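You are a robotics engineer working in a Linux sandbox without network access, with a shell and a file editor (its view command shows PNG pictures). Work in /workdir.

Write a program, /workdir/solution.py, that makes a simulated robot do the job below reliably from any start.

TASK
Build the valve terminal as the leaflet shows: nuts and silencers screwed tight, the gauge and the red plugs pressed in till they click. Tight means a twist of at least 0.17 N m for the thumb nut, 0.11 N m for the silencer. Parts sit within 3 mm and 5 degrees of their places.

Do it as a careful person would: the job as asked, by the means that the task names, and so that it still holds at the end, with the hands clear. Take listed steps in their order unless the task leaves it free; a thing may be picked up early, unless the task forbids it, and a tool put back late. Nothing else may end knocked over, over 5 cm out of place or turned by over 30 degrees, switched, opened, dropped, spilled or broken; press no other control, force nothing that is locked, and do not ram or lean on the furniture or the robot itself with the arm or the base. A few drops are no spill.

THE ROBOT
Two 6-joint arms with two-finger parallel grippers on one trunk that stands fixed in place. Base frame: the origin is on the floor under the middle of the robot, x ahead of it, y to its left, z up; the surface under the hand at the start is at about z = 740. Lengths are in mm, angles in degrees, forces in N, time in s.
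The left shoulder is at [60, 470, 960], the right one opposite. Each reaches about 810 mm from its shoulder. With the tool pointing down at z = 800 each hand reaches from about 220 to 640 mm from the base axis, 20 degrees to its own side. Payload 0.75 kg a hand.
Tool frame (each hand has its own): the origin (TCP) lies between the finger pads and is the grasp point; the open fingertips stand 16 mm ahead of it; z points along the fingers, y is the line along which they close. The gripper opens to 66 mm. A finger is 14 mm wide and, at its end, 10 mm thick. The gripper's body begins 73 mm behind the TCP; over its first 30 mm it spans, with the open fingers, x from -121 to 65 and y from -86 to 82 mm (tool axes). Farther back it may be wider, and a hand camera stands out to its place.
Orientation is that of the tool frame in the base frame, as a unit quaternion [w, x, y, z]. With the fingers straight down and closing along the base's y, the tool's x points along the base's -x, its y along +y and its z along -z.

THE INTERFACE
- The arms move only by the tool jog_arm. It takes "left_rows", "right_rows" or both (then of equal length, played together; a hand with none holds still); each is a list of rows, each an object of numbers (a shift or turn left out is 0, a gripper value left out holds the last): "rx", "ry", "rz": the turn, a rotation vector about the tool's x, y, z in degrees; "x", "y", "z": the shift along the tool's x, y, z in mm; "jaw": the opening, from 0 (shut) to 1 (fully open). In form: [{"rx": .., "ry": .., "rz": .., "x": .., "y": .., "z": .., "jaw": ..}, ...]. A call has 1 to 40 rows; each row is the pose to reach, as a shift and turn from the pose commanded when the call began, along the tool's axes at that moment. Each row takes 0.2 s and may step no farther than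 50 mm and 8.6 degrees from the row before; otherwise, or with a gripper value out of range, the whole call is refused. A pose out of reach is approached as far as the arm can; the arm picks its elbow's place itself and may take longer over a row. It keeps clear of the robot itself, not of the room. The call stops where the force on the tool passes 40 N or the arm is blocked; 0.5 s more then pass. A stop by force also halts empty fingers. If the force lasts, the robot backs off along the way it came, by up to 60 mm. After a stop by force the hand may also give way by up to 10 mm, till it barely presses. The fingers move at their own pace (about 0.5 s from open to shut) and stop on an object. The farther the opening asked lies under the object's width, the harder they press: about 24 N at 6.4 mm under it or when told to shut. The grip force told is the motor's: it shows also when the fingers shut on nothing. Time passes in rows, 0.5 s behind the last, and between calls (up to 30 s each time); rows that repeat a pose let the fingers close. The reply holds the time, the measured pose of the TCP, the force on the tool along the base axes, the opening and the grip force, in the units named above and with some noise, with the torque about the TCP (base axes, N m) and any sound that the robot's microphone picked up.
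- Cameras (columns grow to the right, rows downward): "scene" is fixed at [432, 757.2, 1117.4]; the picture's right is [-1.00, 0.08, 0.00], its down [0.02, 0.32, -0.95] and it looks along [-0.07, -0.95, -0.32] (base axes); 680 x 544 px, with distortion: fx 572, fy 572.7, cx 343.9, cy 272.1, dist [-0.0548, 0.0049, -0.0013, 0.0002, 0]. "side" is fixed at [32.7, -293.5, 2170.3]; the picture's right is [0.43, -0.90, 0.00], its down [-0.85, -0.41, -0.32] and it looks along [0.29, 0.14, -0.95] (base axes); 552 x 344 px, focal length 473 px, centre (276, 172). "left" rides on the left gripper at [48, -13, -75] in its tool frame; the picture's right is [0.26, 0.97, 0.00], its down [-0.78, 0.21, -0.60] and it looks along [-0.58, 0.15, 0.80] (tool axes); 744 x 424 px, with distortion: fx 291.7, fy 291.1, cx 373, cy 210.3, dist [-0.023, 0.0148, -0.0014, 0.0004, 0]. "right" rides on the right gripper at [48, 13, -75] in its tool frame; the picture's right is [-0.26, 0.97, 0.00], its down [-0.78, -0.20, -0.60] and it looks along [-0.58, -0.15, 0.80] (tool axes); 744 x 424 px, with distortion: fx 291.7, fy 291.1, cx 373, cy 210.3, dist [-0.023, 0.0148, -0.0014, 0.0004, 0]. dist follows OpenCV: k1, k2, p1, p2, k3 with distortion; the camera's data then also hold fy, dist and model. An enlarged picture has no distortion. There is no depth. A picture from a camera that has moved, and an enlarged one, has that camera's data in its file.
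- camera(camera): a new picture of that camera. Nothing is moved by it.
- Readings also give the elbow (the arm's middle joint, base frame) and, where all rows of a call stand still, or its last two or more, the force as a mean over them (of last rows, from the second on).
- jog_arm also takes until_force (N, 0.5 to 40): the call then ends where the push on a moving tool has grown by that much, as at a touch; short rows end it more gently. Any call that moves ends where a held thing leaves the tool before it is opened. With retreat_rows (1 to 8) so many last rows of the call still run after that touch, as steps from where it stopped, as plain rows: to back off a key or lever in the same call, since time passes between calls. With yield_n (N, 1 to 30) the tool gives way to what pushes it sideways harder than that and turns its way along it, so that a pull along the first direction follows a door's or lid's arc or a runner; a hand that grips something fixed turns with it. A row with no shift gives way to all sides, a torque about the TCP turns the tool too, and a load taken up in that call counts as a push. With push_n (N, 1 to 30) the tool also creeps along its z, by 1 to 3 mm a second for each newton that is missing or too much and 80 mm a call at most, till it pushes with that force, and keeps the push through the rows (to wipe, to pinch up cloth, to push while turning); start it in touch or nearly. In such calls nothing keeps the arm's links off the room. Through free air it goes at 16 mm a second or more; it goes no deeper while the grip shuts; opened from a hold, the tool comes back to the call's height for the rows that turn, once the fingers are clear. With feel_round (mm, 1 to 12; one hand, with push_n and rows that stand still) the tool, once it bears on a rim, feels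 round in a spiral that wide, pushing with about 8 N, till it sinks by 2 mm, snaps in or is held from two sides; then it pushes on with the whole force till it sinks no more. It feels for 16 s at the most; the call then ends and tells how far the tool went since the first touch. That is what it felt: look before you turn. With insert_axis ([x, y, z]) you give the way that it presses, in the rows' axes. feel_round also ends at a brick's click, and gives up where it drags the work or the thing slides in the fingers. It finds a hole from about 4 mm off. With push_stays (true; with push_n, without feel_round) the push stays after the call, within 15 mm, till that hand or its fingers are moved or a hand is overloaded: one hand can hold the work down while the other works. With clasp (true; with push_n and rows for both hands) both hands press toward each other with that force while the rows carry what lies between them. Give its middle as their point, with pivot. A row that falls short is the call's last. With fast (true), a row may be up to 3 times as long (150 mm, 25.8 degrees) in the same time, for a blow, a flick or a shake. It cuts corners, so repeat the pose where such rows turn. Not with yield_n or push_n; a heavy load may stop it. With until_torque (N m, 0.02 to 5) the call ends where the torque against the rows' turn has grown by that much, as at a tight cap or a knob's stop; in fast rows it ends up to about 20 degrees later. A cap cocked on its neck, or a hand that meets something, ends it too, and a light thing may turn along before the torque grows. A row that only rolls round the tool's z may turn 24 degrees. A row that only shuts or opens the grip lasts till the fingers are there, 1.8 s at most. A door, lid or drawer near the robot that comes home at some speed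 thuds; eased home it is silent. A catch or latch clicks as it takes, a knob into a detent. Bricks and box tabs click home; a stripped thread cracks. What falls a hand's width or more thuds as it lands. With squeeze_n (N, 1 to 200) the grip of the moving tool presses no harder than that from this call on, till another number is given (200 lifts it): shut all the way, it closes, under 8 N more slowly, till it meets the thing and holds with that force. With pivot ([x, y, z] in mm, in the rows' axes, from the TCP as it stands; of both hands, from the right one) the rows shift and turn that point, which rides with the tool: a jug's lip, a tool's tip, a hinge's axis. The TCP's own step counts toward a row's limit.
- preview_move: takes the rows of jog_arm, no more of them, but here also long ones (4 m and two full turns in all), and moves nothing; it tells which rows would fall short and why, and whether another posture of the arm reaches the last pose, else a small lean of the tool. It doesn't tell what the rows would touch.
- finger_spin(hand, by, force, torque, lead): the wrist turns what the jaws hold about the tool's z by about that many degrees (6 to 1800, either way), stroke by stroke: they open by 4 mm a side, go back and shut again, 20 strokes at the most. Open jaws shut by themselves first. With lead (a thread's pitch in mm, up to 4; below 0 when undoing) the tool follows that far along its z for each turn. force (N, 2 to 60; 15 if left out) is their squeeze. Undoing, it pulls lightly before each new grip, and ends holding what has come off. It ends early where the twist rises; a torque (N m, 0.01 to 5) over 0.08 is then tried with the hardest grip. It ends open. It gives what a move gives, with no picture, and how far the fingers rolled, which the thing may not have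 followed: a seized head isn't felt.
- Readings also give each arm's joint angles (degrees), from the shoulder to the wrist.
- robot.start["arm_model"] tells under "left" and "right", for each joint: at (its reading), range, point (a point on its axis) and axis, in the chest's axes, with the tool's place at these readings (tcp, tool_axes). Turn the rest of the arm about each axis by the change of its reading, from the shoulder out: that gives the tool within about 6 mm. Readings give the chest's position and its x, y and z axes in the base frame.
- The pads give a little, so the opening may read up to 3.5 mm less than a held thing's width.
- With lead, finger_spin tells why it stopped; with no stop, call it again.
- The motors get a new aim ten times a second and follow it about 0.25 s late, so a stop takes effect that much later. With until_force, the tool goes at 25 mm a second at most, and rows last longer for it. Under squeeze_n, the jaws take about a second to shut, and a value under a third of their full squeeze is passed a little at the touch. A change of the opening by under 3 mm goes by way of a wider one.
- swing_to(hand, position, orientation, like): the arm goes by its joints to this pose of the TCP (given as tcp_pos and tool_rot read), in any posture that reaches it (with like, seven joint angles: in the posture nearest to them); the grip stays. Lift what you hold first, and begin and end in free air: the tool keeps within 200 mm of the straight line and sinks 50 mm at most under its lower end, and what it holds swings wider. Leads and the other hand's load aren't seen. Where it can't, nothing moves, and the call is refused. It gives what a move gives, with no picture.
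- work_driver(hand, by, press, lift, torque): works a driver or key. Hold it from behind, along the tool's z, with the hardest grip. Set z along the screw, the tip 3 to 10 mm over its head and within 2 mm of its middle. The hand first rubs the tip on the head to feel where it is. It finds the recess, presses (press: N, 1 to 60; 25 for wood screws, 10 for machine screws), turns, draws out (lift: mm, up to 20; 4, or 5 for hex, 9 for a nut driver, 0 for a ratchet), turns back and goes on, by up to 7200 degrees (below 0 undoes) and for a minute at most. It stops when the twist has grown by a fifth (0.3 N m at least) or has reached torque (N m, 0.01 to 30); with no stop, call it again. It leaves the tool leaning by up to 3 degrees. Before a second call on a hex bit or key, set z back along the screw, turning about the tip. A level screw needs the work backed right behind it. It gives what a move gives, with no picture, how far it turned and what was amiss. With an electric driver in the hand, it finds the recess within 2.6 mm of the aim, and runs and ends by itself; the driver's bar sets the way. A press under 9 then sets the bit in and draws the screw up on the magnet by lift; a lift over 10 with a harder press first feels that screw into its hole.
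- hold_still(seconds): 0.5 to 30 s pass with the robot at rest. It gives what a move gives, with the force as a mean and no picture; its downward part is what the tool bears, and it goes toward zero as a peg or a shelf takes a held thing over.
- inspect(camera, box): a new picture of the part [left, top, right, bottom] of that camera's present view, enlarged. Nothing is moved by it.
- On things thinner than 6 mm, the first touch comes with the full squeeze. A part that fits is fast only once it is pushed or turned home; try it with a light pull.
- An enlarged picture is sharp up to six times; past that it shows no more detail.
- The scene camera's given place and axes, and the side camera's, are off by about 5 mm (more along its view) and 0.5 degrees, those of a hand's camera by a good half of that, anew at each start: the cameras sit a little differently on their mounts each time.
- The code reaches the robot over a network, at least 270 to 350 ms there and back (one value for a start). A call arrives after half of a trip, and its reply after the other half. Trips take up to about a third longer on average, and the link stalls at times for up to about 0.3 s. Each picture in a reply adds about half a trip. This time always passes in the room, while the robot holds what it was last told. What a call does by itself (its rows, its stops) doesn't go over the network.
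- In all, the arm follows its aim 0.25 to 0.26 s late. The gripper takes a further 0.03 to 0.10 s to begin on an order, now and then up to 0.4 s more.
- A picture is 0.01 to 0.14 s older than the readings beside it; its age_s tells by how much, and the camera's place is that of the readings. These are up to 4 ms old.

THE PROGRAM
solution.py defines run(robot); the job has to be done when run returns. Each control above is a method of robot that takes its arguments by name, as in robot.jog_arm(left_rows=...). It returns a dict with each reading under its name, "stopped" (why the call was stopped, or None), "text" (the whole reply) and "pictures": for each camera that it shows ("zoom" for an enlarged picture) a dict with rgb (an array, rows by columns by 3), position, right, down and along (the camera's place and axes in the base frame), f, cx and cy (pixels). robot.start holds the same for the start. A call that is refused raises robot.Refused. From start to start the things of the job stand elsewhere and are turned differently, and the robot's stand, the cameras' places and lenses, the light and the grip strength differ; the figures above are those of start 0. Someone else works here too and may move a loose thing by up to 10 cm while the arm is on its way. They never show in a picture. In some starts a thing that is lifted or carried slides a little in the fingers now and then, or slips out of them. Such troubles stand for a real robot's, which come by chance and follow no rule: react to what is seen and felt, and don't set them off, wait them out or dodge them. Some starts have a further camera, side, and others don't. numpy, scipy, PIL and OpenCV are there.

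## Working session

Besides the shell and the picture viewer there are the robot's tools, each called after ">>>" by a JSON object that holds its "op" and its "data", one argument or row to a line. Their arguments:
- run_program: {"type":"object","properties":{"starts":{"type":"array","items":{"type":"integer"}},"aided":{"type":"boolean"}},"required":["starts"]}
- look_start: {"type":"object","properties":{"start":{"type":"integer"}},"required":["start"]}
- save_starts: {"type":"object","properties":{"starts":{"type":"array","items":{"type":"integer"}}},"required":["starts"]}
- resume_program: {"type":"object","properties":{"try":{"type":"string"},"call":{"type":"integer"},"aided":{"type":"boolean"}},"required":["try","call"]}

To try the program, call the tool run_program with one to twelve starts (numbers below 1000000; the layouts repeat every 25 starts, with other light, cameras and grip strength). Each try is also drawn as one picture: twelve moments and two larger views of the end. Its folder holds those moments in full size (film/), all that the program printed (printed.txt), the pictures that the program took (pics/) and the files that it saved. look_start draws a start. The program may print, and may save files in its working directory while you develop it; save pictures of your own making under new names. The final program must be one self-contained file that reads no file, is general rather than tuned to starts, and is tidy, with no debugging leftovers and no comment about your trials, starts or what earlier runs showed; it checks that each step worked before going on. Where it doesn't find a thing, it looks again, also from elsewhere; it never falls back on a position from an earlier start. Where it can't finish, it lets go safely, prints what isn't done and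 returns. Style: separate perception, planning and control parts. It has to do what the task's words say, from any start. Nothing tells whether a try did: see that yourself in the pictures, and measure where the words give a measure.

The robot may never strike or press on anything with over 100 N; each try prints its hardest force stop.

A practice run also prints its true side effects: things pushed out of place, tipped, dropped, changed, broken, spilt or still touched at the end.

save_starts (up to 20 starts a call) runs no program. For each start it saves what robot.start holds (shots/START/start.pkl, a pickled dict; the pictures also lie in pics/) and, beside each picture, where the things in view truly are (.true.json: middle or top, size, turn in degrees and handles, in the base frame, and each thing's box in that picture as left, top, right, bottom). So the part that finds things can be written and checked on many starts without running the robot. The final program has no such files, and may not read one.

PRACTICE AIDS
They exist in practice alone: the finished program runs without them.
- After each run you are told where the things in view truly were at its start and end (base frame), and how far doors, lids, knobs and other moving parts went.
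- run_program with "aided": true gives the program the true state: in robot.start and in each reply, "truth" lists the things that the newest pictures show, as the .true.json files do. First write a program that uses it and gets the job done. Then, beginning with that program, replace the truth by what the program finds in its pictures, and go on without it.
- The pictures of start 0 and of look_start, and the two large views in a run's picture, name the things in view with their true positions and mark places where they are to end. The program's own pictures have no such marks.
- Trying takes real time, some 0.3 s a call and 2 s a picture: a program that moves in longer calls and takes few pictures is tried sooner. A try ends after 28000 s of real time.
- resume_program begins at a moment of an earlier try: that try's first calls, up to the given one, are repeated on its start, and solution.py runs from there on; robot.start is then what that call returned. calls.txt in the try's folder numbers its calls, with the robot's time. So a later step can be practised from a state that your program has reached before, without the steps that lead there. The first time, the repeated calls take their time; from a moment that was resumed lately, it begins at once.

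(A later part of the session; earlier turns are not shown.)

```bash
cd /workdir && cat src/1*.py src/20*.py src/25*.py
```

```text
import functools
import itertools
from dataclasses import dataclass

import cv2
import numpy as np
from scipy.ndimage import maximum_filter1d, uniform_filter1d
from scipy.optimize import nnls
from scipy.spatial.transform import Rotation


# ======================================================================================
# Geometry: poses are 4 x 4 matrices; lengths in mm, angles in degrees
# ======================================================================================

X, Y, Z = np.eye(3)


def turn(vector):
    """Rotation matrix of a rotation vector in degrees."""
    return cv2.Rodrigues(np.radians(np.asarray(vector, float)))[0]


def turn_vector(rotation):
    return np.degrees(Rotation.from_matrix(rotation).as_rotvec())


def about(axis, angles):
    """Rotation matrices about a unit axis, one for each angle."""
    angles = np.radians(angles)[..., None, None]
    return (np.cos(angles) * np.eye(3) + np.sin(angles) * np.cross(np.eye(3), axis)
            + (1 - np.cos(angles)) * np.outer(axis, axis))


def pose(position=(0, 0, 0), rotation=np.eye(3)):
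    result = np.zeros(np.broadcast_shapes(np.shape(position)[:-1], rotation.shape[:-2]) + (4, 4))
    result[..., :3, :3], result[..., :3, 3], result[..., 3, 3] = rotation, position, 1
    return result


def turned(axis, angles):
    return pose(rotation=about(axis, angles))


def yawed(angles):
    return turned(Z, angles)


def inverse(frame):
    back = frame[:3, :3].T
    return pose(-back @ frame[:3, 3], back)


def apply(frames, points):
    """Points given in a frame, or in each of a stack of frames, as seen from outside."""
    points = np.asarray(points, float) @ np.swapaxes(frames[..., :3, :3], -1, -2)
    return points + (frames[:3, 3] if frames.ndim == 2 else frames[:, None, :3, 3])


def moved(frame, shift):
    return pose(shift) @ frame


def raised(frame, height):
    return moved(frame, np.multiply.outer(height, Z))


def twist_pose(twist):
    """Pose of six numbers: a shift and a rotation vector."""
    return pose(twist[:3], turn(twist[3:]))


def pose_twist(frame):
    return np.r_[frame[:3, 3], turn_vector(frame[:3, :3])]


def adjoint(frame):
    """Turns a small twist in `frame` into the same motion in the frame that it is given in."""
    result = np.kron(np.eye(2), frame[:3, :3])
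    result[:3, 3:] = np.radians(np.cross(frame[:3, 3], frame[:3, :3].T).T)
    return result


def spread(*deviations):
    return np.diag(np.square(deviations))


def unit(vector):
    return vector / np.maximum(np.linalg.norm(vector, axis=-1, keepdims=True), 1e-9)


def angle_between(a, b):
    return float(np.degrees(np.arccos(np.clip(unit(a) @ unit(b), -1, 1))))


def heading(vector):
    return float(np.degrees(np.arctan2(vector[1], vector[0])))


def wrap(angle):
    return (angle + 180.0) % 360.0 - 180.0


def turn_between(a, b):
    """The smallest turn that brings direction a onto direction b, as a rotation matrix."""
    axis = np.cross(a, b)
    return turn(angle_between(a, b) * (unit(axis) if np.linalg.norm(axis) > 1e-9 else Y))


def grid(*lines):
    """All combinations of the values, one to a row."""
    return np.stack(np.meshgrid(*lines, indexing="ij"), -1).reshape(-1, len(lines)).astype(float)


def span(reach, step):
    return np.arange(-round(reach / step), round(reach / step) + 1) * step


@dataclass
class Solid:
    """A convex piece between two parallel polygons whose corners run anticlockwise about z."""
    bottom: np.ndarray
    top: np.ndarray
    colour: tuple
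    painted: bool = False


def rectangle(x, y, z):
    return np.array([[x[0], y[0], z], [x[1], y[0], z], [x[1], y[1], z], [x[0], y[1], z]], float)


def circle(radius, z, at=(0, 0), corners=24):
    angles = np.arange(corners) * 2 * np.pi / corners
    radius = radius * 2 / (1 + np.cos(np.pi / corners))
    return np.c_[at[0] + radius * np.cos(angles), at[1] + radius * np.sin(angles), np.full(corners, z)]


def block(x, y, z, colour):
    return Solid(rectangle(x, y, z[0]), rectangle(x, y, z[1]), colour)


def rod(radius, z, colour, at=(0, 0), top_radius=None, corners=24):
    return Solid(circle(radius, z[0], at, corners), circle(top_radius or radius, z[1], at, corners), colour)


def paint(outline, colour):
    """A flat mark, such as a gasket or the mouth of a hole, on a level face."""
    return Solid(outline - 0.02 * Z, outline + 0.05 * Z, colour, painted=True)


class Shape:
    """A union of convex solids that casts rays and lists its visible edges."""

    def __init__(self, solids):
        self.solids = solids
        most = max(len(solid.top) for solid in solids) + 2
        planes, ends, sides, owners = [], [], [], []
        for index, solid in enumerate(solids):
            low, high = solid.bottom, solid.top
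            count = len(low)
            this, after = np.arange(count), (np.arange(count) + 1) % count
            normals = np.r_[unit(np.cross(low[after] - low, high - low)), [-Z, Z]]
            faces = np.c_[normals, -np.sum(normals * np.r_[low, low[:1], high[:1]], axis=1)]
            planes.append(faces[np.minimum(np.arange(most), count + 1)])
            lid = np.full(count, count + 1)
            groups = [(high, high[after], lid if solid.painted else this, lid)]
            if not solid.painted:
                groups += [(low, low[after], this, lid - 1), (low[after], high[after], this, after)]
            for start, end, first, second in groups:
                ends.append(np.stack([start, end], 1))
                sides.append(np.stack([faces[first], faces[second]], 1))
                owners.append(np.full(count, index))
        self.planes = np.array(planes)
        self.edge_ends, self.edge_sides, self.edge_owner = map(np.concatenate, (ends, sides, owners))
        bend = np.sum(self.edge_sides[:, 0, :3] * self.edge_sides[:, 1, :3], axis=1)
        self.edge_sharp = (bend < 0.5) | (bend > 0.99999)
        corners = [np.r_[solid.bottom, solid.top] for solid in solids]
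        self.corners = np.concatenate(corners)
        self.centres = np.array([points.mean(0) for points in corners])
        self.radii = np.array([np.linalg.norm(points - points.mean(0), axis=1).max() for points in corners])
        self.colours = np.array([solid.colour for solid in solids], float)
        self.middle = (self.corners.min(0) + self.corners.max(0)) / 2
        self.radius = float(np.linalg.norm(self.corners - self.middle, axis=1).max())

    def cast(self, origin, rays):
        """For each ray: the multiple of it at which it first hits, the solid hit and the normal there."""
        depth = np.full(len(rays), np.inf)
        solid = np.full(len(rays), -1)
        normal = np.zeros((len(rays), 3))
        towards = self.centres - origin
        ahead = unit(rays) @ towards.T
        ray, piece = np.nonzero((np.sum(towards ** 2, 1) - ahead ** 2 < self.radii ** 2) & (ahead > -self.radii))
        if len(ray) == 0:
            return depth, solid, normal
        height = (self.planes[..., :3] @ origin + self.planes[..., 3])[piece]
        slope = np.einsum("nfk,nk->nf", self.planes[piece, :, :3], rays[ray])
        slope[slope == 0] = 1e-12
        crossing = -height / slope
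        entries = np.where(slope < 0, crossing, -np.inf)
        face = entries.argmax(1)
        enter = entries[np.arange(len(face)), face]
        hit = np.nonzero((enter < np.where(slope > 0, crossing, np.inf).min(1)) & (enter > 0))[0]
        hit = hit[np.argsort(-enter[hit])]
        depth[ray[hit]] = enter[hit]
        solid[ray[hit]] = piece[hit]
        normal[ray[hit]] = self.planes[piece[hit], face[hit], :3]
        return depth, solid, normal

    def facing_edges(self, eye):
        """Indices of the outline and of the sharp edges that face the eye."""
        facing = self.edge_sides[..., :3] @ eye + self.edge_sides[..., 3] > 0
        return np.nonzero((facing[:, 0] != facing[:, 1]) | (facing.all(1) & self.edge_sharp))[0]


def skin(solids, step):
    """The solids' corners and points all over their faces, about `step` apart."""
    def between(first, last):
        return np.linspace(first, last, int(np.linalg.norm(last - first, axis=-1).max() * 2 / step) + 2).reshape(-1, 3)

    points = [np.r_[solid.bottom, solid.top] for solid in solids if len(solid.top) == 4]
    corners = sum(map(len, points))
    for solid in solids:
        count = int(np.linalg.norm(solid.bottom - np.roll(solid.bottom, 1, axis=0), axis=1).max() * 2 / step) + 2
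        bottom, top = (np.linspace(ring, np.roll(ring, 1, axis=0), count).reshape(-1, 3)
                       for ring in (solid.bottom, solid.top))
        points += [between(bottom, top), between(bottom, bottom.mean(0)), between(top, top.mean(0))]
    points = np.concatenate(points)
    return points[np.union1d(np.arange(corners), np.unique(np.round(points / step), axis=0, return_index=True)[1])]


@dataclass
class Body:
    shape: Shape
    frame: np.ndarray


# ======================================================================================
# The things of the job. A part's origin is the middle of its foot; z is up when it stands.
# The station's origin lies on the manifold's top face under the middle valve, with the ports toward -x.
# ======================================================================================

TABLE_TOP = 740.0
MANIFOLD_HEIGHT = 36.0
VALVE_PLACES = (56.0, 28.0, 0.0, -28.0, -56.0)
PORTS = (-47.0, -71.0)
PORT_TOP = 10.0
PIN_TOP = 7.5
STUDS = ((-10.0, 90.0), (-10.0, -90.0))
STUD_TOP = 53.5
EXHAUSTS = ((12.0, -140.0), (-66.0, -140.0))
GAUGE_PORT = (-27.0, -180.0)
DIAL_HEIGHT, ARC_RADIUS, ARC_ANGLE = 34.8, 13.0, 13.5
MAT_X, MAT_Y = (-130.0, 550.0), (-800.0, 360.0)

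MAT, ALUMINIUM, STEEL, GREY = (98, 125, 112), (200, 200, 198), (150, 150, 140), (162, 167, 169)
DARK, BLACK, WHITE, HOLE = (68, 69, 71), (48, 48, 49), (216, 216, 214), (85, 85, 80)
BLUE, GREEN, ORANGE, RED = (64, 126, 196), (70, 152, 90), (208, 98, 66), (188, 48, 52)
BRASS, OLIVE, BRONZE, YELLOW = (164, 139, 68), (88, 102, 52), (158, 116, 68), (210, 165, 40)


def manifold_shape():
    solids = [block((-84, 34), (-204, 110), (-30, 0), ALUMINIUM),
              block((-90, 42), (-233, 139), (-MANIFOLD_HEIGHT, -30), DARK)]
    for y in VALVE_PLACES:
        solids.append(paint(rectangle((-26, 26), (y - 10.5, y + 10.5), 0), DARK))
        solids += [paint(circle(2.2, 0.05, (x, y), 12), STEEL) for x in (2, -4, -10)]
        solids += [rod(2, (0, PIN_TOP), HOLE, (x, y), 1.2, 12) for x in (-19, 12)]
        for x in PORTS:
            solids += [rod(6.8, (0, 8), ALUMINIUM, (x, y), corners=16), rod(7.2, (8, PORT_TOP), BLUE, (x, y)),
                       paint(circle(3.3, PORT_TOP, (x, y), 16), HOLE)]
    solids += [rod(3, (0, STUD_TOP), STEEL, at, corners=16) for at in STUDS]
    solids += [paint(circle(5.2, 0, at), HOLE) for at in EXHAUSTS]
    return Shape(solids + [paint(circle(4.4, 0, GAUGE_PORT), HOLE)])


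def leaflet_shape():
    """A board that leans back along x, cut into level strips."""
    rims = [rectangle((x - 96, x - 92), (-210, 210), x * 265 / 188) for x in np.linspace(0, 188, 20)]
    return Shape([Solid(low, high, WHITE) for low, high in zip(rims, rims[1:])])


def valve_shape(colour):
    return Shape([block((3.8, 27), (-10.7, 10.7), (30, 45.3), colour), block((-27, 27), (-11, 11), (0, 30), GREY),
                  block((-27.6, -27), (-10, 10), (3, 25.7), BLACK), paint(circle(2, 45.3, (20.7, 0), 12), YELLOW)])


MANIFOLD = manifold_shape()
BENCH = Shape([block(MAT_X, MAT_Y, (-MANIFOLD_HEIGHT - 20, -MANIFOLD_HEIGHT), MAT),
               block((-32, 142), (-407, -289), (-MANIFOLD_HEIGHT, -20), GREY)])
LEAFLET = leaflet_shape()


@dataclass
class Pinch:
    """Where the pads may meet a part: the line along which they close, a point on it and the width there."""
    axis: np.ndarray
    point: tuple
    width: float


@dataclass(eq=False)
class Kind:
    """A sort of part. Its shape's first solid has the colour that gives it away.

    `ups` are its own directions that may point up when it rests, and `alike` is the turn about z
    after which it fits its seat just the same (0 for any turn)."""
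    name: str
    shape: Shape
    ups: tuple
    pinches: tuple
    alike: float
    is_round: bool = False

    def rests(self):
        """Its poses at rest on a level face, with its middle over the origin."""
        frames = [pose(rotation=turn_between(up, Z)) for up in self.ups]
        return [moved(frame, -np.r_[apply(frame, self.shape.middle)[:2], apply(frame, self.shape.corners)[:, 2].min()])
                for frame in frames]


BLOCK_PINCHES = (*(Pinch(Y, (x, 0, 22), 22) for x in (0, -15, 15)), Pinch(X, (0, 0, 22), 54))


def valve_kind(name, colour):
    return Kind(name, valve_shape(colour), (Z, Y, -Y, X, -X, np.array([0.445, 0, -0.895])),
                BLOCK_PINCHES, 360)


BLUE_VALVE = valve_kind("blue valve", BLUE)
GREEN_VALVE = valve_kind("green valve", GREEN)
ORANGE_VALVE = valve_kind("orange valve", ORANGE)
BLANK = Kind("blanking block",
             Shape([block((-27, 27), (-11, 11), (0, 30), BLACK), block((8.2, 24.2), (-8.1, 8.1), (30, 33.4), WHITE)]),
             (Z, Y, -Y, X, -X, np.array([0.096, 0, -0.995])), BLOCK_PINCHES, 360)
BAR = Kind("clamp bar",
           Shape([block((-8, 8), (-102, 102), (0, 10), BRASS)]
                 + [paint(circle(3.7, 10, (0, y)), (70, 55, 25)) for y in (90, -90)]),
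           (Z, X), (Pinch(X, (0, 0, 6.2), 16), Pinch(Z, (0, 0, 5), 10)), 180)
NUT = Kind("thumb nut",
           Shape([rod(12.2, (4, 18.3), BLACK), rod(9.4, (0, 4), BLACK),
                  paint(circle(3.3, 18.3, corners=16), (8, 8, 8))]),
           (Z, X, -Z), (Pinch(Y, (0, 0, 12), 24.4), Pinch(Z, (0, 0, 9.2), 18.3)), 0, True)
SILENCER = Kind("silencer",
                Shape([rod(8.5, (22.5, 43.2), BRONZE, top_radius=6.3), rod(9.8, (7.6, 22.5), OLIVE),
                       rod(4.9, (0, 7.6), OLIVE), rod(6.3, (43.2, 45), BRONZE, top_radius=4.7)]),
                (Z, X), (Pinch(Y, (0, 0, 17), 19.6), Pinch(Z, (0, 0, 22.5), 45)), 0, True)
GAUGE = Kind("gauge",
             Shape([rod(17.9, (17, DIAL_HEIGHT), BLACK, corners=32), rod(3.7, (0, 8), OLIVE), rod(6.4, (8, 17), OLIVE),
                    paint(circle(15.9, DIAL_HEIGHT, corners=32), WHITE)]),
             (Z, X, -Z), (Pinch(Y, (0, 0, 26), 35.8), Pinch(Z, (0, 0, 17.4), 34.8)), 360, True)
PLUG = Kind("red plug",
            Shape([rod(6, (8.8, 25.6), RED), rod(2.8, (0, 8.8), RED), rod(6, (25.6, 27), RED, top_radius=4.7)]),
            (Z, X, -Z), (Pinch(Y, (0, 0, 19), 12), Pinch(Z, (0, 0, 13.5), 27)), 0, True)
KINDS = (BLUE_VALVE, GREEN_VALVE, ORANGE_VALVE, BAR, BLANK, GAUGE, SILENCER, PLUG, NUT)


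@dataclass
class Thread:
    """How far above its seat a screw's thread starts, how high on it the fingertips go, and the twist that is tight."""
    length: float
    hold: float
    twist: float
    pitch: float = 1.0


@dataclass(eq=False)
class Step:
    """One part of the leaflet: its seat in the station, how far above it the part enters, and how it is fixed."""
    kind: Kind
    where: str
    seat: np.ndarray
    entry: float
    fixing: str
    thread: Thread = None

    def __str__(self):
        return f"the {self.kind.name} {self.where}"


VALVE_STEPS = [Step(kind, f"on place {index + 1}", pose((0, VALVE_PLACES[index], 0)), PIN_TOP, "set")
               for kind, index in ((BLUE_VALVE, 0), (GREEN_VALVE, 1), (BLUE_VALVE, 3), (ORANGE_VALVE, 4), (BLANK, 2))]
BAR_STEP = Step(BAR, "over the studs", pose((STUDS[0][0], 0, 30)), STUD_TOP - 30, "set")
NUT_STEPS = [Step(NUT, f"on the {side} stud", pose((*at, 40)), STUD_TOP - 40, "screw", Thread(6.0, 10.0, 0.17))
             for side, at in zip(("left", "right"), STUDS)]
SILENCER_STEPS = [Step(SILENCER, f"in the {side} exhaust", pose((*at, -7)), 7, "screw", Thread(4.5, 13.0, 0.11))
                  for side, at in zip(("far", "near"), EXHAUSTS)]
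GAUGE_STEP = Step(GAUGE, "in its port", pose((*GAUGE_PORT, -8)), 8, "press")
PLUG_STEPS = [Step(PLUG, f"in the {side} port of the blanked place", pose((x, 0, 1.2)), PORT_TOP - 1.2, "press")
              for side, x in zip(("far", "near"), PORTS)]
STEPS = [*VALVE_STEPS, BAR_STEP, *NUT_STEPS, *SILENCER_STEPS, GAUGE_STEP, *PLUG_STEPS]


# ======================================================================================
# The robot: the shape of a hand in the tool's frame, and the kinematics of an arm
# ======================================================================================

HANDS = ("left", "right")
FULL_OPENING = 66.0
FINGERTIP = 16.6
UPPER_ARM = (59.55, 300.0)
FOREARM = 300.0
WRIST_TO_TCP = 199.6

DECK = Shape([block((0, 170), (-700, 700), (TABLE_TOP, 835), BLACK)])
HOUSING = [block((-35, 35), (-80, 80), (-105, -73), BLACK), block((33, 65), (-26, 26), (-102, -72), BLACK),
           block((-121, -35), (-25, 25), (-145, -97), BLACK), block((-42, 42), (-42, 42), (-240, -105), BLACK)]
FINGER_ENDS = [block((-7, 7), y, (-6, FINGERTIP - 0.1), BLACK) for y in ((-10, -0.1), (0.1, 10))]


def finger_solids(opening):
    """Both fingers, from their tips back to the housing."""
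    sections = [(FINGERTIP, 5.2, 5.2, 0.4, 2.3), (-24, 17.4, 14.5, 3.5, 19), (-34, 25, 19, 5, 25), (-70, 31, 28, 7, 28)]
    solids = []
    for side in (np.eye(4), yawed(180)):
        rings = [apply(side, np.c_[[-wide, wide, narrow, -narrow], opening / 2 + np.repeat([inner, outer], 2), [z] * 4])
                 for z, wide, narrow, inner, outer in sections]
        solids += [Solid(back, front, BLACK) for front, back in itertools.pairwise(rings)]
    return solids


def hand_pose(position, yaw=0.0, tilt=0.0):
    """The tool pointing down with its camera toward the robot, then tilted to point ahead, then turned about z."""
    return pose(position, about(Z, yaw) @ about(Y, 180.0 - tilt))


class Linkage:
    """The nominal arm. Joints: waist, shoulder, elbow, forearm roll, wrist pitch, wrist roll."""

    def __init__(self, hand, start):
        model = start["arm_model"][hand]
        self.shoulder = np.array(model["point"][1]) + np.round(start["chest position"])
        self.sense = np.array([1, 1, 1, 1, 1, 1]) if hand == "right" else np.array([-1, 1, 1, -1, 1, -1])

    def _places(self, joints):
        q = joints * self.sense
        upper = about(Z, q[0]) @ about(Y, q[1])
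        elbow = self.shoulder + upper @ [UPPER_ARM[0], 0, UPPER_ARM[1]]
        fore = upper @ about(Y, q[2]) @ about(Z, q[3])
        wrist = elbow + FOREARM * fore[:, 2]
        tool = fore @ about(Y, q[4]) @ about(Z, q[5])
        return pose(elbow, upper), pose(wrist, fore), pose(wrist + WRIST_TO_TCP * tool[:, 2], tool)

    def forward(self, joints):
        return self._places(joints)[2]

    @staticmethod
    def reach(joints):
        """How far out from the shoulder the wrist is."""
        shoulder, elbow = np.radians(joints[1:3])
        return UPPER_ARM[0] * np.cos(shoulder) + UPPER_ARM[1] * np.sin(shoulder) + FOREARM * np.sin(shoulder + elbow)

    def twists(self, joints):
        """How one degree of each joint moves the tool: six columns of twists in the base frame."""
        elbow, wrist, tool = (frame[:3].T for frame in self._places(joints))
        axes = np.array([Z, elbow[1], elbow[1], wrist[2], wrist[1], tool[2]]) * self.sense[:, None]
        places = np.array([self.shoulder, self.shoulder, elbow[3], wrist[3], wrist[3], wrist[3]])
        return np.c_[np.radians(np.cross(places, axes)), axes].T

    def backward(self, tools, near=None):
        """Joint angles for poses of the tool, elbow up and wrist bent down; the arm stretches for those too far."""
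        x, y, z = np.moveaxis(tools[..., :3, 3] - WRIST_TO_TCP * tools[..., :3, 2] - self.shoulder, -1, 0)
        upper, offset = np.hypot(*UPPER_ARM), np.arctan2(*UPPER_ARM)
        bend = np.arccos(np.clip((x * x + y * y + z * z - upper ** 2 - FOREARM ** 2) / (2 * upper * FOREARM), -1, 1))
        lean = np.arctan2(np.hypot(x, y), z) - np.arctan2(FOREARM * np.sin(bend), upper + FOREARM * np.cos(bend))
        arm = np.degrees([np.arctan2(y, x), lean - offset, bend + offset])
        rest = about(Y, -arm[1] - arm[2]) @ about(Z, -arm[0]) @ tools[..., :3, :3]
        wrist = np.degrees([np.arctan2(rest[..., 1, 2], rest[..., 0, 2]), np.arccos(np.clip(rest[..., 2, 2], -1, 1)),
                            np.arctan2(rest[..., 2, 1], -rest[..., 2, 0])])
        joints = np.moveaxis(np.concatenate([arm, wrist]), 0, -1) * self.sense
        return joints if near is None else near + wrap(joints - near)
```

```bash
cd /workdir && cat src/30*.py src/35*.py
```

```text
# ======================================================================================
# Perception: pictures, and fitting a shape's edges to them
# ======================================================================================

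COLOUR_AXES = np.array([[1 / 3, 1 / 3, 1 / 3], [0.8, -0.8, 0], [-0.4, -0.4, 0.8]], np.float32)


class Picture:
    """A picture without distortion. `frame` is the camera's pose: x right, y down, z along."""

    def __init__(self, data):
        self.f, self.centre = float(data["f"]), np.array([data["cx"], data["cy"]], float)
        rgb = np.ascontiguousarray(data["rgb"][..., :3])
        if data.get("dist") is not None:
            lens = np.array([[self.f, 0, data["cx"] - 0.5], [0, data["fy"], data["cy"] - 0.5], [0, 0, 1]])
            plain = np.array([[self.f, 0, data["cx"] - 0.5], [0, self.f, data["cy"] - 0.5], [0, 0, 1]])
            maps = cv2.initUndistortRectifyMap(lens, np.array(data["dist"]), None, plain, rgb.shape[1::-1], cv2.CV_32F)
            rgb = cv2.remap(rgb, *maps, cv2.INTER_CUBIC, borderMode=cv2.BORDER_REPLICATE)
        self.centre -= 0.5
        self.rgb = rgb
        self.size = np.array(rgb.shape[1::-1])
        axes = np.column_stack([data["right"], data["down"], data["along"]])
        self.frame = pose(data["position"], Rotation.from_matrix(axes).as_matrix())
        self._blurred = {}

    def mat_colour(self):
        """The colour in which the mat shows, or None when little of it does."""
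        colours = self.rgb[::4, ::4].reshape(-1, 3).astype(float)
        red, green, blue = colours.T
        mat = colours[(green > 1.1 * red) & (green < 1.65 * red) & (green > 0.97 * blue) & (green > 60)]
        return np.median(mat, axis=0) if len(mat) > 0.04 * len(colours) else None

    def balance(self, mat_colour):
        """Takes out the camera's brightness and colour cast."""
        rgb = self.rgb * (np.array(MAT) / mat_colour)
        glare = self.rgb.max(2) > 250
        rgb[glare] = rgb[glare].max(1, keepdims=True)
        self.rgb = np.clip(rgb.round(), 0, 255).astype(np.uint8)

    def project(self, points):
        """Pixels of points given in the camera's frame."""
        return points[..., :2] / np.maximum(points[..., 2:], 1e-3) * self.f + self.centre

    def rays(self, pixels):
        flat = (pixels - self.centre) / self.f
        return np.concatenate([flat, np.ones_like(flat[..., :1])], -1)

    def shows(self, pixels, margin=0.0):
        return np.all((pixels >= margin) & (pixels <= self.size - 1 - margin), axis=-1)

    def colours_at(self, pixels, blur):
        """Brightness and two colour differences at a two-dimensional array of pixels."""
        if blur not in self._blurred:
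            self._blurred[blur] = cv2.GaussianBlur(self.rgb.astype(np.float32) @ COLOUR_AXES.T, (0, 0), blur)
        pixels = pixels.astype(np.float32)
        return cv2.remap(self._blurred[blur], pixels, None, cv2.INTER_LINEAR, borderMode=cv2.BORDER_REPLICATE)


@dataclass
class Hits:
    depth: np.ndarray
    body: np.ndarray
    solid: np.ndarray
    normal: np.ndarray
    colour: np.ndarray


def cast_rays(bodies, rays):
    """What rays from the camera meet first; the bodies' frames are given in the camera's frame."""
    count = len(rays)
    hits = Hits(np.full(count, np.inf), np.full(count, -1), np.full(count, -1), np.zeros((count, 3)),
                np.zeros((count, 3)))
    for index, body in enumerate(bodies):
        rotation = body.frame[:3, :3]
        depth, solid, normal = body.shape.cast(-body.frame[:3, 3] @ rotation, rays @ rotation)
        nearer = depth < hits.depth
        hits.depth[nearer], hits.body[nearer], hits.solid[nearer] = depth[nearer], index, solid[nearer]
        hits.normal[nearer] = normal[nearer] @ rotation.T
        hits.colour[nearer] = body.shape.colours[solid[nearer]]
    return hits


def expected_colours(hits, up):
    """The colours that hits should show, and by how much the light may change their brightness."""
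    level = np.clip(hits.normal @ up, 0, 1)
    colours = hits.colour @ COLOUR_AXES.T * (0.62 + 0.38 * level)[:, None]
    return colours, colours[:, 0] * (0.3 - 0.18 * level) + 4


@dataclass
class EdgeSamples:
    """Points on a shape's visible edges, with the change of colour that is expected across each."""
    edge: np.ndarray
    share: np.ndarray
    points: np.ndarray
    pixels: np.ndarray
    normals: np.ndarray
    contrast: np.ndarray

    def pick(self, chosen):
        return EdgeSamples(*(values[chosen] for values in vars(self).values()))


def sample_edges(picture, body, others, up, step, guard):
    """Samples the body's edges, leaving out what is hidden or lies within `guard` pixels of a nearer thing."""
    shape = body.shape
    edges = shape.facing_edges(inverse(body.frame)[:3, 3])
    ends = apply(body.frame, shape.edge_ends[edges])
    lengths = np.linalg.norm(ends[:, 1] - ends[:, 0], axis=1) * picture.f / np.maximum(ends[..., 2].mean(1), 40)
    along = np.r_[0, np.cumsum(lengths)]
    marks = np.arange(step / 2, along[-1], step)
    which = np.searchsorted(along, marks) - 1
    share = (marks - along[which]) / lengths[which]
    direction = ends[which, 1] - ends[which, 0]
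    seen = ends[which, 0] + share[:, None] * direction
    pixels = picture.project(seen)
    tangent = picture.project(seen + 0.1 * unit(direction)) - pixels
    normals = unit(tangent[:, ::-1] * [1, -1])
    samples = EdgeSamples(edges[which], share, apply(inverse(body.frame), seen), pixels, normals, seen)
    samples = samples.pick((seen[:, 2] > 15) & picture.shows(pixels, 4))
    if len(samples.edge) > 1500:
        samples = samples.pick(np.linspace(0, len(samples.edge) - 1, 1500).astype(int))
    count, depth = len(samples.edge), samples.contrast[:, 2]
    offsets = np.array([-1.0, 1.0, 0.0, -guard, guard])[:, None, None]
    hits = cast_rays([body] + others, picture.rays((samples.pixels + offsets * samples.normals).reshape(-1, 2)))
    colours, doubt = expected_colours(hits, up)
    colours, doubt = colours.reshape(5, count, 3), doubt.reshape(5, count)
    owner, solid, near = hits.body.reshape(5, count), hits.solid.reshape(5, count), hits.depth.reshape(5, count)
    normal = hits.normal.reshape(5, count, 3)
    visible = (near[2] > depth - 0.4) & ((owner[:2] == 0) & (solid[:2] == shape.edge_owner[samples.edge])).any(0)
    visible &= ~((owner[3:] > 0) & (near[3:] < depth - 2 - 3 * guard * depth / picture.f)).any(0)
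    contrast = colours[1] - colours[0]
    visible &= (np.abs(contrast).sum(1) > 6) | (np.sum(normal[0] * normal[1], 1) < 0.5)
    contrast[:, 0] = np.sign(contrast[:, 0]) * np.maximum(np.abs(contrast[:, 0]) - 0.8 * (doubt[0] + doubt[1]), 0)
    contrast[(owner[:2] < 0).any(0)] = 0
    samples.contrast = contrast
    return samples.pick(visible)


def edge_response(picture, samples, pixels, pitch):
    """How strongly the picture shows each sample's edge at pixels (samples x places x 2), from 0 to 1."""
    across = samples.normals[:, None] * pitch
    change = picture.colours_at(pixels + across, 0.8 * pitch) - picture.colours_at(pixels - across, 0.8 * pitch)
    known = np.linalg.norm(samples.contrast, axis=1) > 10
    signed = np.einsum("npk,nk->np", change, unit(samples.contrast))
    strength = np.where(known[:, None], np.maximum(signed, 0), 0.6 * np.linalg.norm(change, axis=2))
    return strength / (strength + 12)


def find_edges(picture, samples, pitch, reach):
    """The three best edges across each sample: their offsets in pixels and their strengths."""
    offsets = np.arange(-reach - 1, reach + 2) * pitch
    response = edge_response(picture, samples, samples.pixels[:, None] + offsets[:, None] * samples.normals[:, None],
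                             pitch)
    before, here, after = response[:, :-2], response[:, 1:-1], response[:, 2:]
    peaks = np.where((here > before) & (here >= after) & (here > 0.17), here, 0)
    places = offsets[1:-1] + pitch * 0.5 * (before - after) / np.minimum(before - 2 * here + after, -1e-6)
    best = np.argsort(-peaks, axis=1)[:, :3]
    strengths = np.take_along_axis(peaks, best, 1)
    return np.where(strengths > 0, np.take_along_axis(places, best, 1), 1e3), strengths


def best_shift(picture, samples, pitch, reach):
    """The shift of all samples within the picture at which they meet the most edges."""
    samples = samples.pick(np.linspace(0, len(samples.edge) - 1, min(len(samples.edge), 250)).astype(int))
    line = np.arange(-int(reach / pitch), int(reach / pitch) + 1) * pitch
    shifts = np.stack(np.meshgrid(line, line), -1).reshape(-1, 2)
    scores = edge_response(picture, samples, samples.pixels[:, None] + shifts, pitch).mean(0)
    return shifts[np.argmax(scores * (1 - 0.15 * np.sum(shifts ** 2, 1) / reach ** 2))]


def pixel_jacobian(picture, frame, points, normals):
    """How far points move along their normals in the picture for a twist in the body's frame."""
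    seen = apply(frame, points)
    pull = np.c_[normals, -np.sum(normals * seen[:, :2], 1) / seen[:, 2]] * (picture.f / seen[:, 2:])
    pull = pull @ frame[:3, :3]
    return np.c_[pull, np.radians(np.cross(points, pull))]


@dataclass
class Fit:
    """A shape's pose in the camera's frame; `information` is what the pictures alone tell of its twist."""
    frame: np.ndarray
    information: np.ndarray
    support: float
    samples: int


def fit_shape(pictures, shape, guess, prior, others, up, slack):
    """Fits the shape to pictures taken from one place.

    `guess` is its pose in the camera's frame, `prior` the covariance of a twist about that pose, `others`
    are the bodies round it, and `slack` (mm) is how far to the side it is looked for."""
    frame, weight_of_prior = guess, np.linalg.inv(prior)
    distance = max(apply(guess, shape.middle)[2], 60)
    sharpest = max(picture.f for picture in pictures)
    coarse = np.clip(slack * sharpest / distance / 6, 1, max(1, min(shape.radius, 25) * sharpest / distance / 12))
    pitches = [2 ** level for level in range(int(round(np.log2(coarse))), -1, -1)]
    samples = sample_edges(pictures[0], Body(shape, frame), others, up, 3, 2)
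    if len(samples.edge) > 10 and slack * pictures[0].f / distance > 4:
        pitch = max(1, int(pitches[0] * pictures[0].f / sharpest))
        shift = best_shift(pictures[0], samples, pitch, min(slack * pictures[0].f / distance, 25 * pitch))
        frame = moved(frame, np.r_[shift, 0] * np.median(apply(frame, samples.points)[:, 2]) / pictures[0].f)
    information, support, count = np.zeros((6, 6)), 0.0, 0
    for pitch, reach in [(pitches[0], 6)] + [(pitch, 4) for pitch in pitches] + [(1, 3)]:
        found = []
        for picture in pictures:
            own = max(1, int(round(pitch * picture.f / sharpest)))
            samples = sample_edges(picture, Body(shape, frame), others, up, 3, 2 + own * reach / 2)
            if len(samples.edge):
                found.append((picture, samples, own, *find_edges(picture, samples, own, reach)))
        if not found:
            return Fit(guess, np.zeros((6, 6)), 0.0, 0)
        for tolerance in reach * np.array([0.6, 0.45, 0.35, 0.3]):
            information, pull, agreeing, count = np.zeros((6, 6)), np.zeros(6), 0.0, 0
            for picture, samples, own, offsets, strengths in found:
                now = np.sum((picture.project(apply(frame, samples.points)) - samples.pixels) * samples.normals, 1)
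                misses = offsets - now[:, None]
                scale = np.maximum(tolerance * own, 0.12 * picture.f / distance)
                weights = strengths / (1 + (misses / scale) ** 2) ** 2
                chosen = weights.argmax(1)[:, None]
                miss, weight = np.take_along_axis(misses, chosen, 1)[:, 0], np.take_along_axis(weights, chosen, 1)[:, 0]
                noise = 0.5 * own + 0.1 * picture.f / distance
                weight = weight * min(1.0, 60 / len(miss)) / noise ** 2
                jacobian = pixel_jacobian(picture, frame, samples.points, samples.normals)
                information += jacobian.T @ (jacobian * weight[:, None])
                pull += jacobian.T @ (miss * weight)
                clear = np.linalg.norm(samples.contrast, axis=1) > 10
                agreeing += np.sum(clear & (np.abs(miss) < 1.2 + 0.35 * picture.f / distance))
                count += int(clear.sum())
            away = pose_twist(inverse(guess) @ frame)
            frame = frame @ twist_pose(np.linalg.solve(information + weight_of_prior, pull - weight_of_prior @ away))
            support = agreeing / max(count, 1)
    return Fit(frame, information, float(support), count)


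def dial_turn(picture, frame):
    """How far a fitted gauge must be turned about its axis to match the green arc on its dial."""
    ring = circle(ARC_RADIUS, DIAL_HEIGHT, corners=180)
    green = -picture.colours_at(picture.project(apply(frame, ring))[None], 1)[0, :, 1]
    return heading(np.clip((green - np.median(green)) / np.ptp(green) - 0.25, 0, 0.25) @ ring) - ARC_ANGLE


# ======================================================================================
# Perception: finding loose things in wide pictures
# ======================================================================================

PALETTE = np.array([MAT, ALUMINIUM, GREY, DARK, BLACK, WHITE, BLUE, GREEN, ORANGE, RED, BRASS, OLIVE, BRONZE], float)
SHADES = np.array([(0.62, 1.45), (0.25, 1.3), (0.28, 1.3), (0.25, 1.7), (0.2, 2.0), (0.4, 1.2)] + 7 * [(0.33, 1.3)])
WORST_MISFIT = 90
UNKNOWN = -1


def palette_indices(colours):
    return np.linalg.norm(np.asarray(colours, float)[..., None, :] - PALETTE, axis=-1).argmin(-1)


def colour_misfits(rgb):
    """How badly each colour of the palette explains each pixel, in any shade that the light may give it."""
    rgb = cv2.GaussianBlur(rgb.astype(np.float32), (0, 0), 0.6)
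    power = np.sum(rgb ** 2, 2)
    misfits = []
    for colour, shades in zip(PALETTE.astype(np.float32), SHADES.astype(np.float32)):
        along, strength = rgb @ colour, colour @ colour
        shade = np.clip(along / strength, *shades)
        doubt = 3 + 0.017 * np.sqrt(power) + 0.17 * shade * max(0, np.linalg.norm(colour - colour.mean()) - 20)
        misfits.append(np.clip(10 * (power - 2 * shade * along + shade ** 2 * strength) / doubt ** 2, 0, WORST_MISFIT))
    return np.array(misfits).astype(np.uint8)


class View:
    """A wide picture, with what each pixel should show of the things that are known so far."""

    def __init__(self, picture, camera):
        self.picture, self.camera, self.eye = picture, camera, camera[:3, 3]
        self.misfits = colour_misfits(picture.rgb)
        self.depth = np.full(picture.rgb.shape[:2], np.inf, np.float32)
        self.expected = np.full(picture.rgb.shape[:2], UNKNOWN, np.int8)
        self._background = None

    def add(self, body, colours_known=True):
        seen = Body(body.shape, inverse(self.camera) @ body.frame)
        corners, size = apply(seen.frame, body.shape.corners), self.picture.size
        outline = self.picture.project(corners) if corners[:, 2].min() > 1 else np.array([0 * size, size])
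        (left, top), (right, bottom) = (np.clip([outline.min(0), outline.max(0) + 2], 0, size) // 2).astype(int)
        if right <= left or bottom <= top or corners[:, 2].max() < 1:
            return
        hits = cast_rays([seen], self.picture.rays(2 * grid(range(top, bottom), range(left, right))[:, ::-1] + 0.5))
        colours = palette_indices(body.shape.colours)[hits.solid] if colours_known else np.full(len(hits.solid), UNKNOWN)
        depth, colours = (values.reshape(bottom - top, -1).repeat(2, 0).repeat(2, 1) for values in (hits.depth, colours))
        window = np.s_[2 * top:2 * bottom, 2 * left:2 * right]
        nearer = depth < self.depth[window]
        self.depth[window][nearer], self.expected[window][nearer] = depth[nearer], colours[nearer]
        self._background = None

    @property
    def background(self):
        """How badly the known things explain each pixel; below zero where nothing can be told."""
        if self._background is None:
            self._background = np.full(self.expected.shape, WORST_MISFIT, np.int16)
            for index in np.unique(self.expected):
                reach = 11 if index == UNKNOWN else 5
                near = cv2.dilate((self.expected == index).astype(np.uint8), np.ones((reach, reach), np.uint8)) > 0
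                self._background[near] = np.minimum(self._background[near],
                                                    -1 if index == UNKNOWN else self.misfits[index][near])
            self._background[[0, -1]] = self._background[:, [0, -1]] = -1
        return self._background

    def _look_up(self, points, shifts):
        """The pixel of each point at each shift, as a flat index, and whether it shows."""
        rotation, picture = self.camera[:3, :3], self.picture
        x, y, z = (((points - self.eye) @ rotation).T[:, None].astype(np.float32)
                   + (shifts @ rotation).T[..., None].astype(np.float32))
        scale = np.float32(picture.f) / np.maximum(z, 1)
        u, v = (np.clip(values * scale + np.float32(centre + 0.5), 0, size - 1).astype(np.int32)
                for values, centre, size in zip((x, y), picture.centre, picture.size))
        pixel = v * picture.size[0] + u
        return pixel, (z < self.depth.take(pixel) + 6) & (self.background.take(pixel) >= 0)

    def shows(self, points):
        return self._look_up(points, np.zeros((1, 3)))[1][0]

    def evidence(self, points, colours, shifts):
        """For each shift: how much better points of these colours would explain the picture, and how many show."""
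        pixel, shown = self._look_up(points, shifts)
        gain = self.background.take(pixel) - self.misfits.take(pixel + colours * self.depth.size)
        return np.sum(gain * shown, -1) / WORST_MISFIT, shown.sum(-1)

    def blobs(self, shape):
        """Directions from the eye toward the patches in this shape's colour that nothing known explains."""
        mask = self.misfits[palette_indices(shape.colours[0])] < 0.35 * WORST_MISFIT
        mask &= self.background > 0.6 * WORST_MISFIT
        _, _, stats, middles = cv2.connectedComponentsWithStats(mask.astype(np.uint8))
        u, v = middles[1:].round().astype(int).T
        area = stats[1:, 4] * (np.minimum(self.depth[v, u], 600) / self.picture.f) ** 2
        chosen = (area > 45) & (area < 2500 + 8 * shape.radius ** 2) & (stats[1:, 4] > 14)
        return self.picture.rays(middles[1:][chosen]) @ self.camera[:3, :3].T


@functools.cache
def surface_points(shape, direction, step):
    """Points of the shape that show along a direction, `step` mm apart across it, and their colours."""
    along = unit(np.array(direction))
    across = turn_between(Z, along)[:, :2].T
    reach = 1.1 * np.abs((shape.corners - shape.middle) @ across.T).max(0)
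    rays = 400 * along + grid(span(reach[0], step), span(reach[1], step)) @ across
    eye = shape.middle - 400 * along
    depth, solid, _ = shape.cast(eye, rays)
    hit = solid >= 0
    return eye + rays[hit] * depth[hit, None], palette_indices(shape.colours)[solid[hit]]


@dataclass
class Match:
    """A pose of a thing; `score` is the area (mm²) of the pictures that it explains, `quality` the share."""
    frame: np.ndarray
    score: float
    quality: float


def best_match(views, shape, frames, shifts, step):
    """The best of these poses of the shape, each tried at all of the level shifts."""
    best = Match(frames[0], -np.inf, 0.0)
    for frame in frames:
        gain, shown, whole = np.zeros(len(shifts)), np.zeros(len(shifts)), 1
        for view in views:
            direction = np.round(5 * unit(shape.middle - (view.eye - frame[:3, 3]) @ frame[:3, :3]))
            points, colours = surface_points(shape, tuple(direction), step)
            more = view.evidence(apply(frame, points), colours, shifts)
            gain, shown, whole = gain + more[0], shown + more[1], max(whole, len(points))
        index = gain.argmax()
        if gain[index] * step ** 2 > best.score:
            best = Match(moved(frame, shifts[index]), gain[index] * step ** 2, gain[index] / max(shown[index], whole))
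    return best


def refined(views, shape, match, yaws, reach, step):
    """The best pose near a match."""
    middle = apply(match.frame, shape.middle)
    frames = [pose(middle) @ yawed(yaw) @ moved(match.frame, -middle) for yaw in yaws]
    return best_match(views, shape, frames, grid(span(reach, reach / 3), span(reach, reach / 3), [0]), step)


def clearest(views, point, count):
    """The views that show the most round this point, from the nearest."""
    around = point + grid(span(16, 8), span(16, 8), [0])
    merits = np.array([view.shows(around).mean() ** 2 / np.linalg.norm(point - view.eye) for view in views])
    return [views[index] for index in np.argsort(-merits)[:count] if merits[index] > 0]


def match_at_blob(views, kind, eye, ray, level):
    """The pose at rest on that level in which a part of this kind best explains a patch of its colour."""
    shape, matches = kind.shape, []
    views = clearest(views, eye + ray * (level + 15 - eye[2]) / ray[2], 3)
    turn_step, step = (6, 3.0) if kind is BAR else (20, max(1.8, shape.radius / 11))
    for rest in kind.rests():
        upright = kind.is_round and abs(rest[2, 2]) > 0.9
        frames = [yawed(yaw) @ rest for yaw in ([0] if upright else range(0, 180 if kind is BAR else 360, turn_step))]
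        keys = [apply(frame, shape.centres[0]) for frame in frames]
        frames = [moved(frame, eye + ray * (level + key[2] - eye[2]) / ray[2] - key) for frame, key in zip(frames, keys)]
        match = best_match(views, shape, frames, grid(span(8, 4), span(8, 4), [0]), step)
        for scale in (1.0, 0.5):
            if kind is BAR:
                match = best_match(views, shape, [match.frame], np.outer(span(90, 5), match.frame[:3, 1]), step)
            match = refined(views, shape, match, [0] if upright else scale * span(turn_step / 2, turn_step / 4),
                            5 * scale, step)
        matches.append(match)
        if match.quality > (0.72 if kind.is_round else 0.5):
            break
    return max(matches, key=lambda match: match.score * (1.2 if match is matches[0] else 1))


def find_parts(views, kind, count, levels_under):
    """Poses of at most `count` parts of this kind, which then count as known in the views.

    `levels_under(eye, ray)` gives the heights of the faces on which a thing seen that way may rest."""
    blobs = [(view.eye, ray) for view in views for ray in view.blobs(kind.shape) if ray[2] < -0.1]
    blobs.sort(key=lambda blob: unit(blob[1])[2])
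    matches, tried = [], []
    for eye, ray in blobs:
        if sum(match.quality > 0.55 for match in matches) >= 2 * count:
            break
        if any(np.linalg.norm(np.cross(unit(ray), point - eye)) < reach for point, reach in tried):
            continue
        for level in levels_under(eye, ray):
            match = match_at_blob(views, kind, eye, ray, level)
            tried.append((eye + ray * (level + 15 - eye[2]) / ray[2], 8))
            if match.quality > 0.3:
                matches.append(match)
            if match.quality > 0.5:
                tried.append((apply(match.frame, kind.shape.centres[0]), kind.shape.radii[0] * 0.8))
    found = []
    while matches and len(found) < count:
        match = matches.pop(int(np.argmax([match.score * match.quality for match in matches])))
        middle = apply(match.frame, kind.shape.middle)
        again = best_match(clearest(views, middle, 5), kind.shape, [match.frame], np.zeros((1, 3)), 2.0)
        note('match', kind.name, middle, match.frame[2, :3], heading(match.frame[:, 0]), match.score, match.quality, again.quality)
        if again.quality > 0.3:
            found.append(match.frame)
            for view in views:
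                view.add(Body(kind.shape, match.frame))
    return found


def find_leaflet(views, station):
    """The leaflet's pose; it stands somewhere behind the manifold and faces the robot."""
    behind = station @ pose((370, -60, -MANIFOLD_HEIGHT))
    match = best_match(views, LEAFLET, [behind @ yawed(yaw) for yaw in span(36, 9)],
                       grid(span(140, 20), span(300, 30), [0]), 25)
    for scale in (1.0, 0.5, 0.2):
        match = refined(views, LEAFLET, match, scale * span(6, 2), 24 * scale, 12)
    note('leaflet', match.frame[:3, 3], heading(match.frame[:, 0]), match.quality)
    return match.frame if match.quality > 0.15 else None
```

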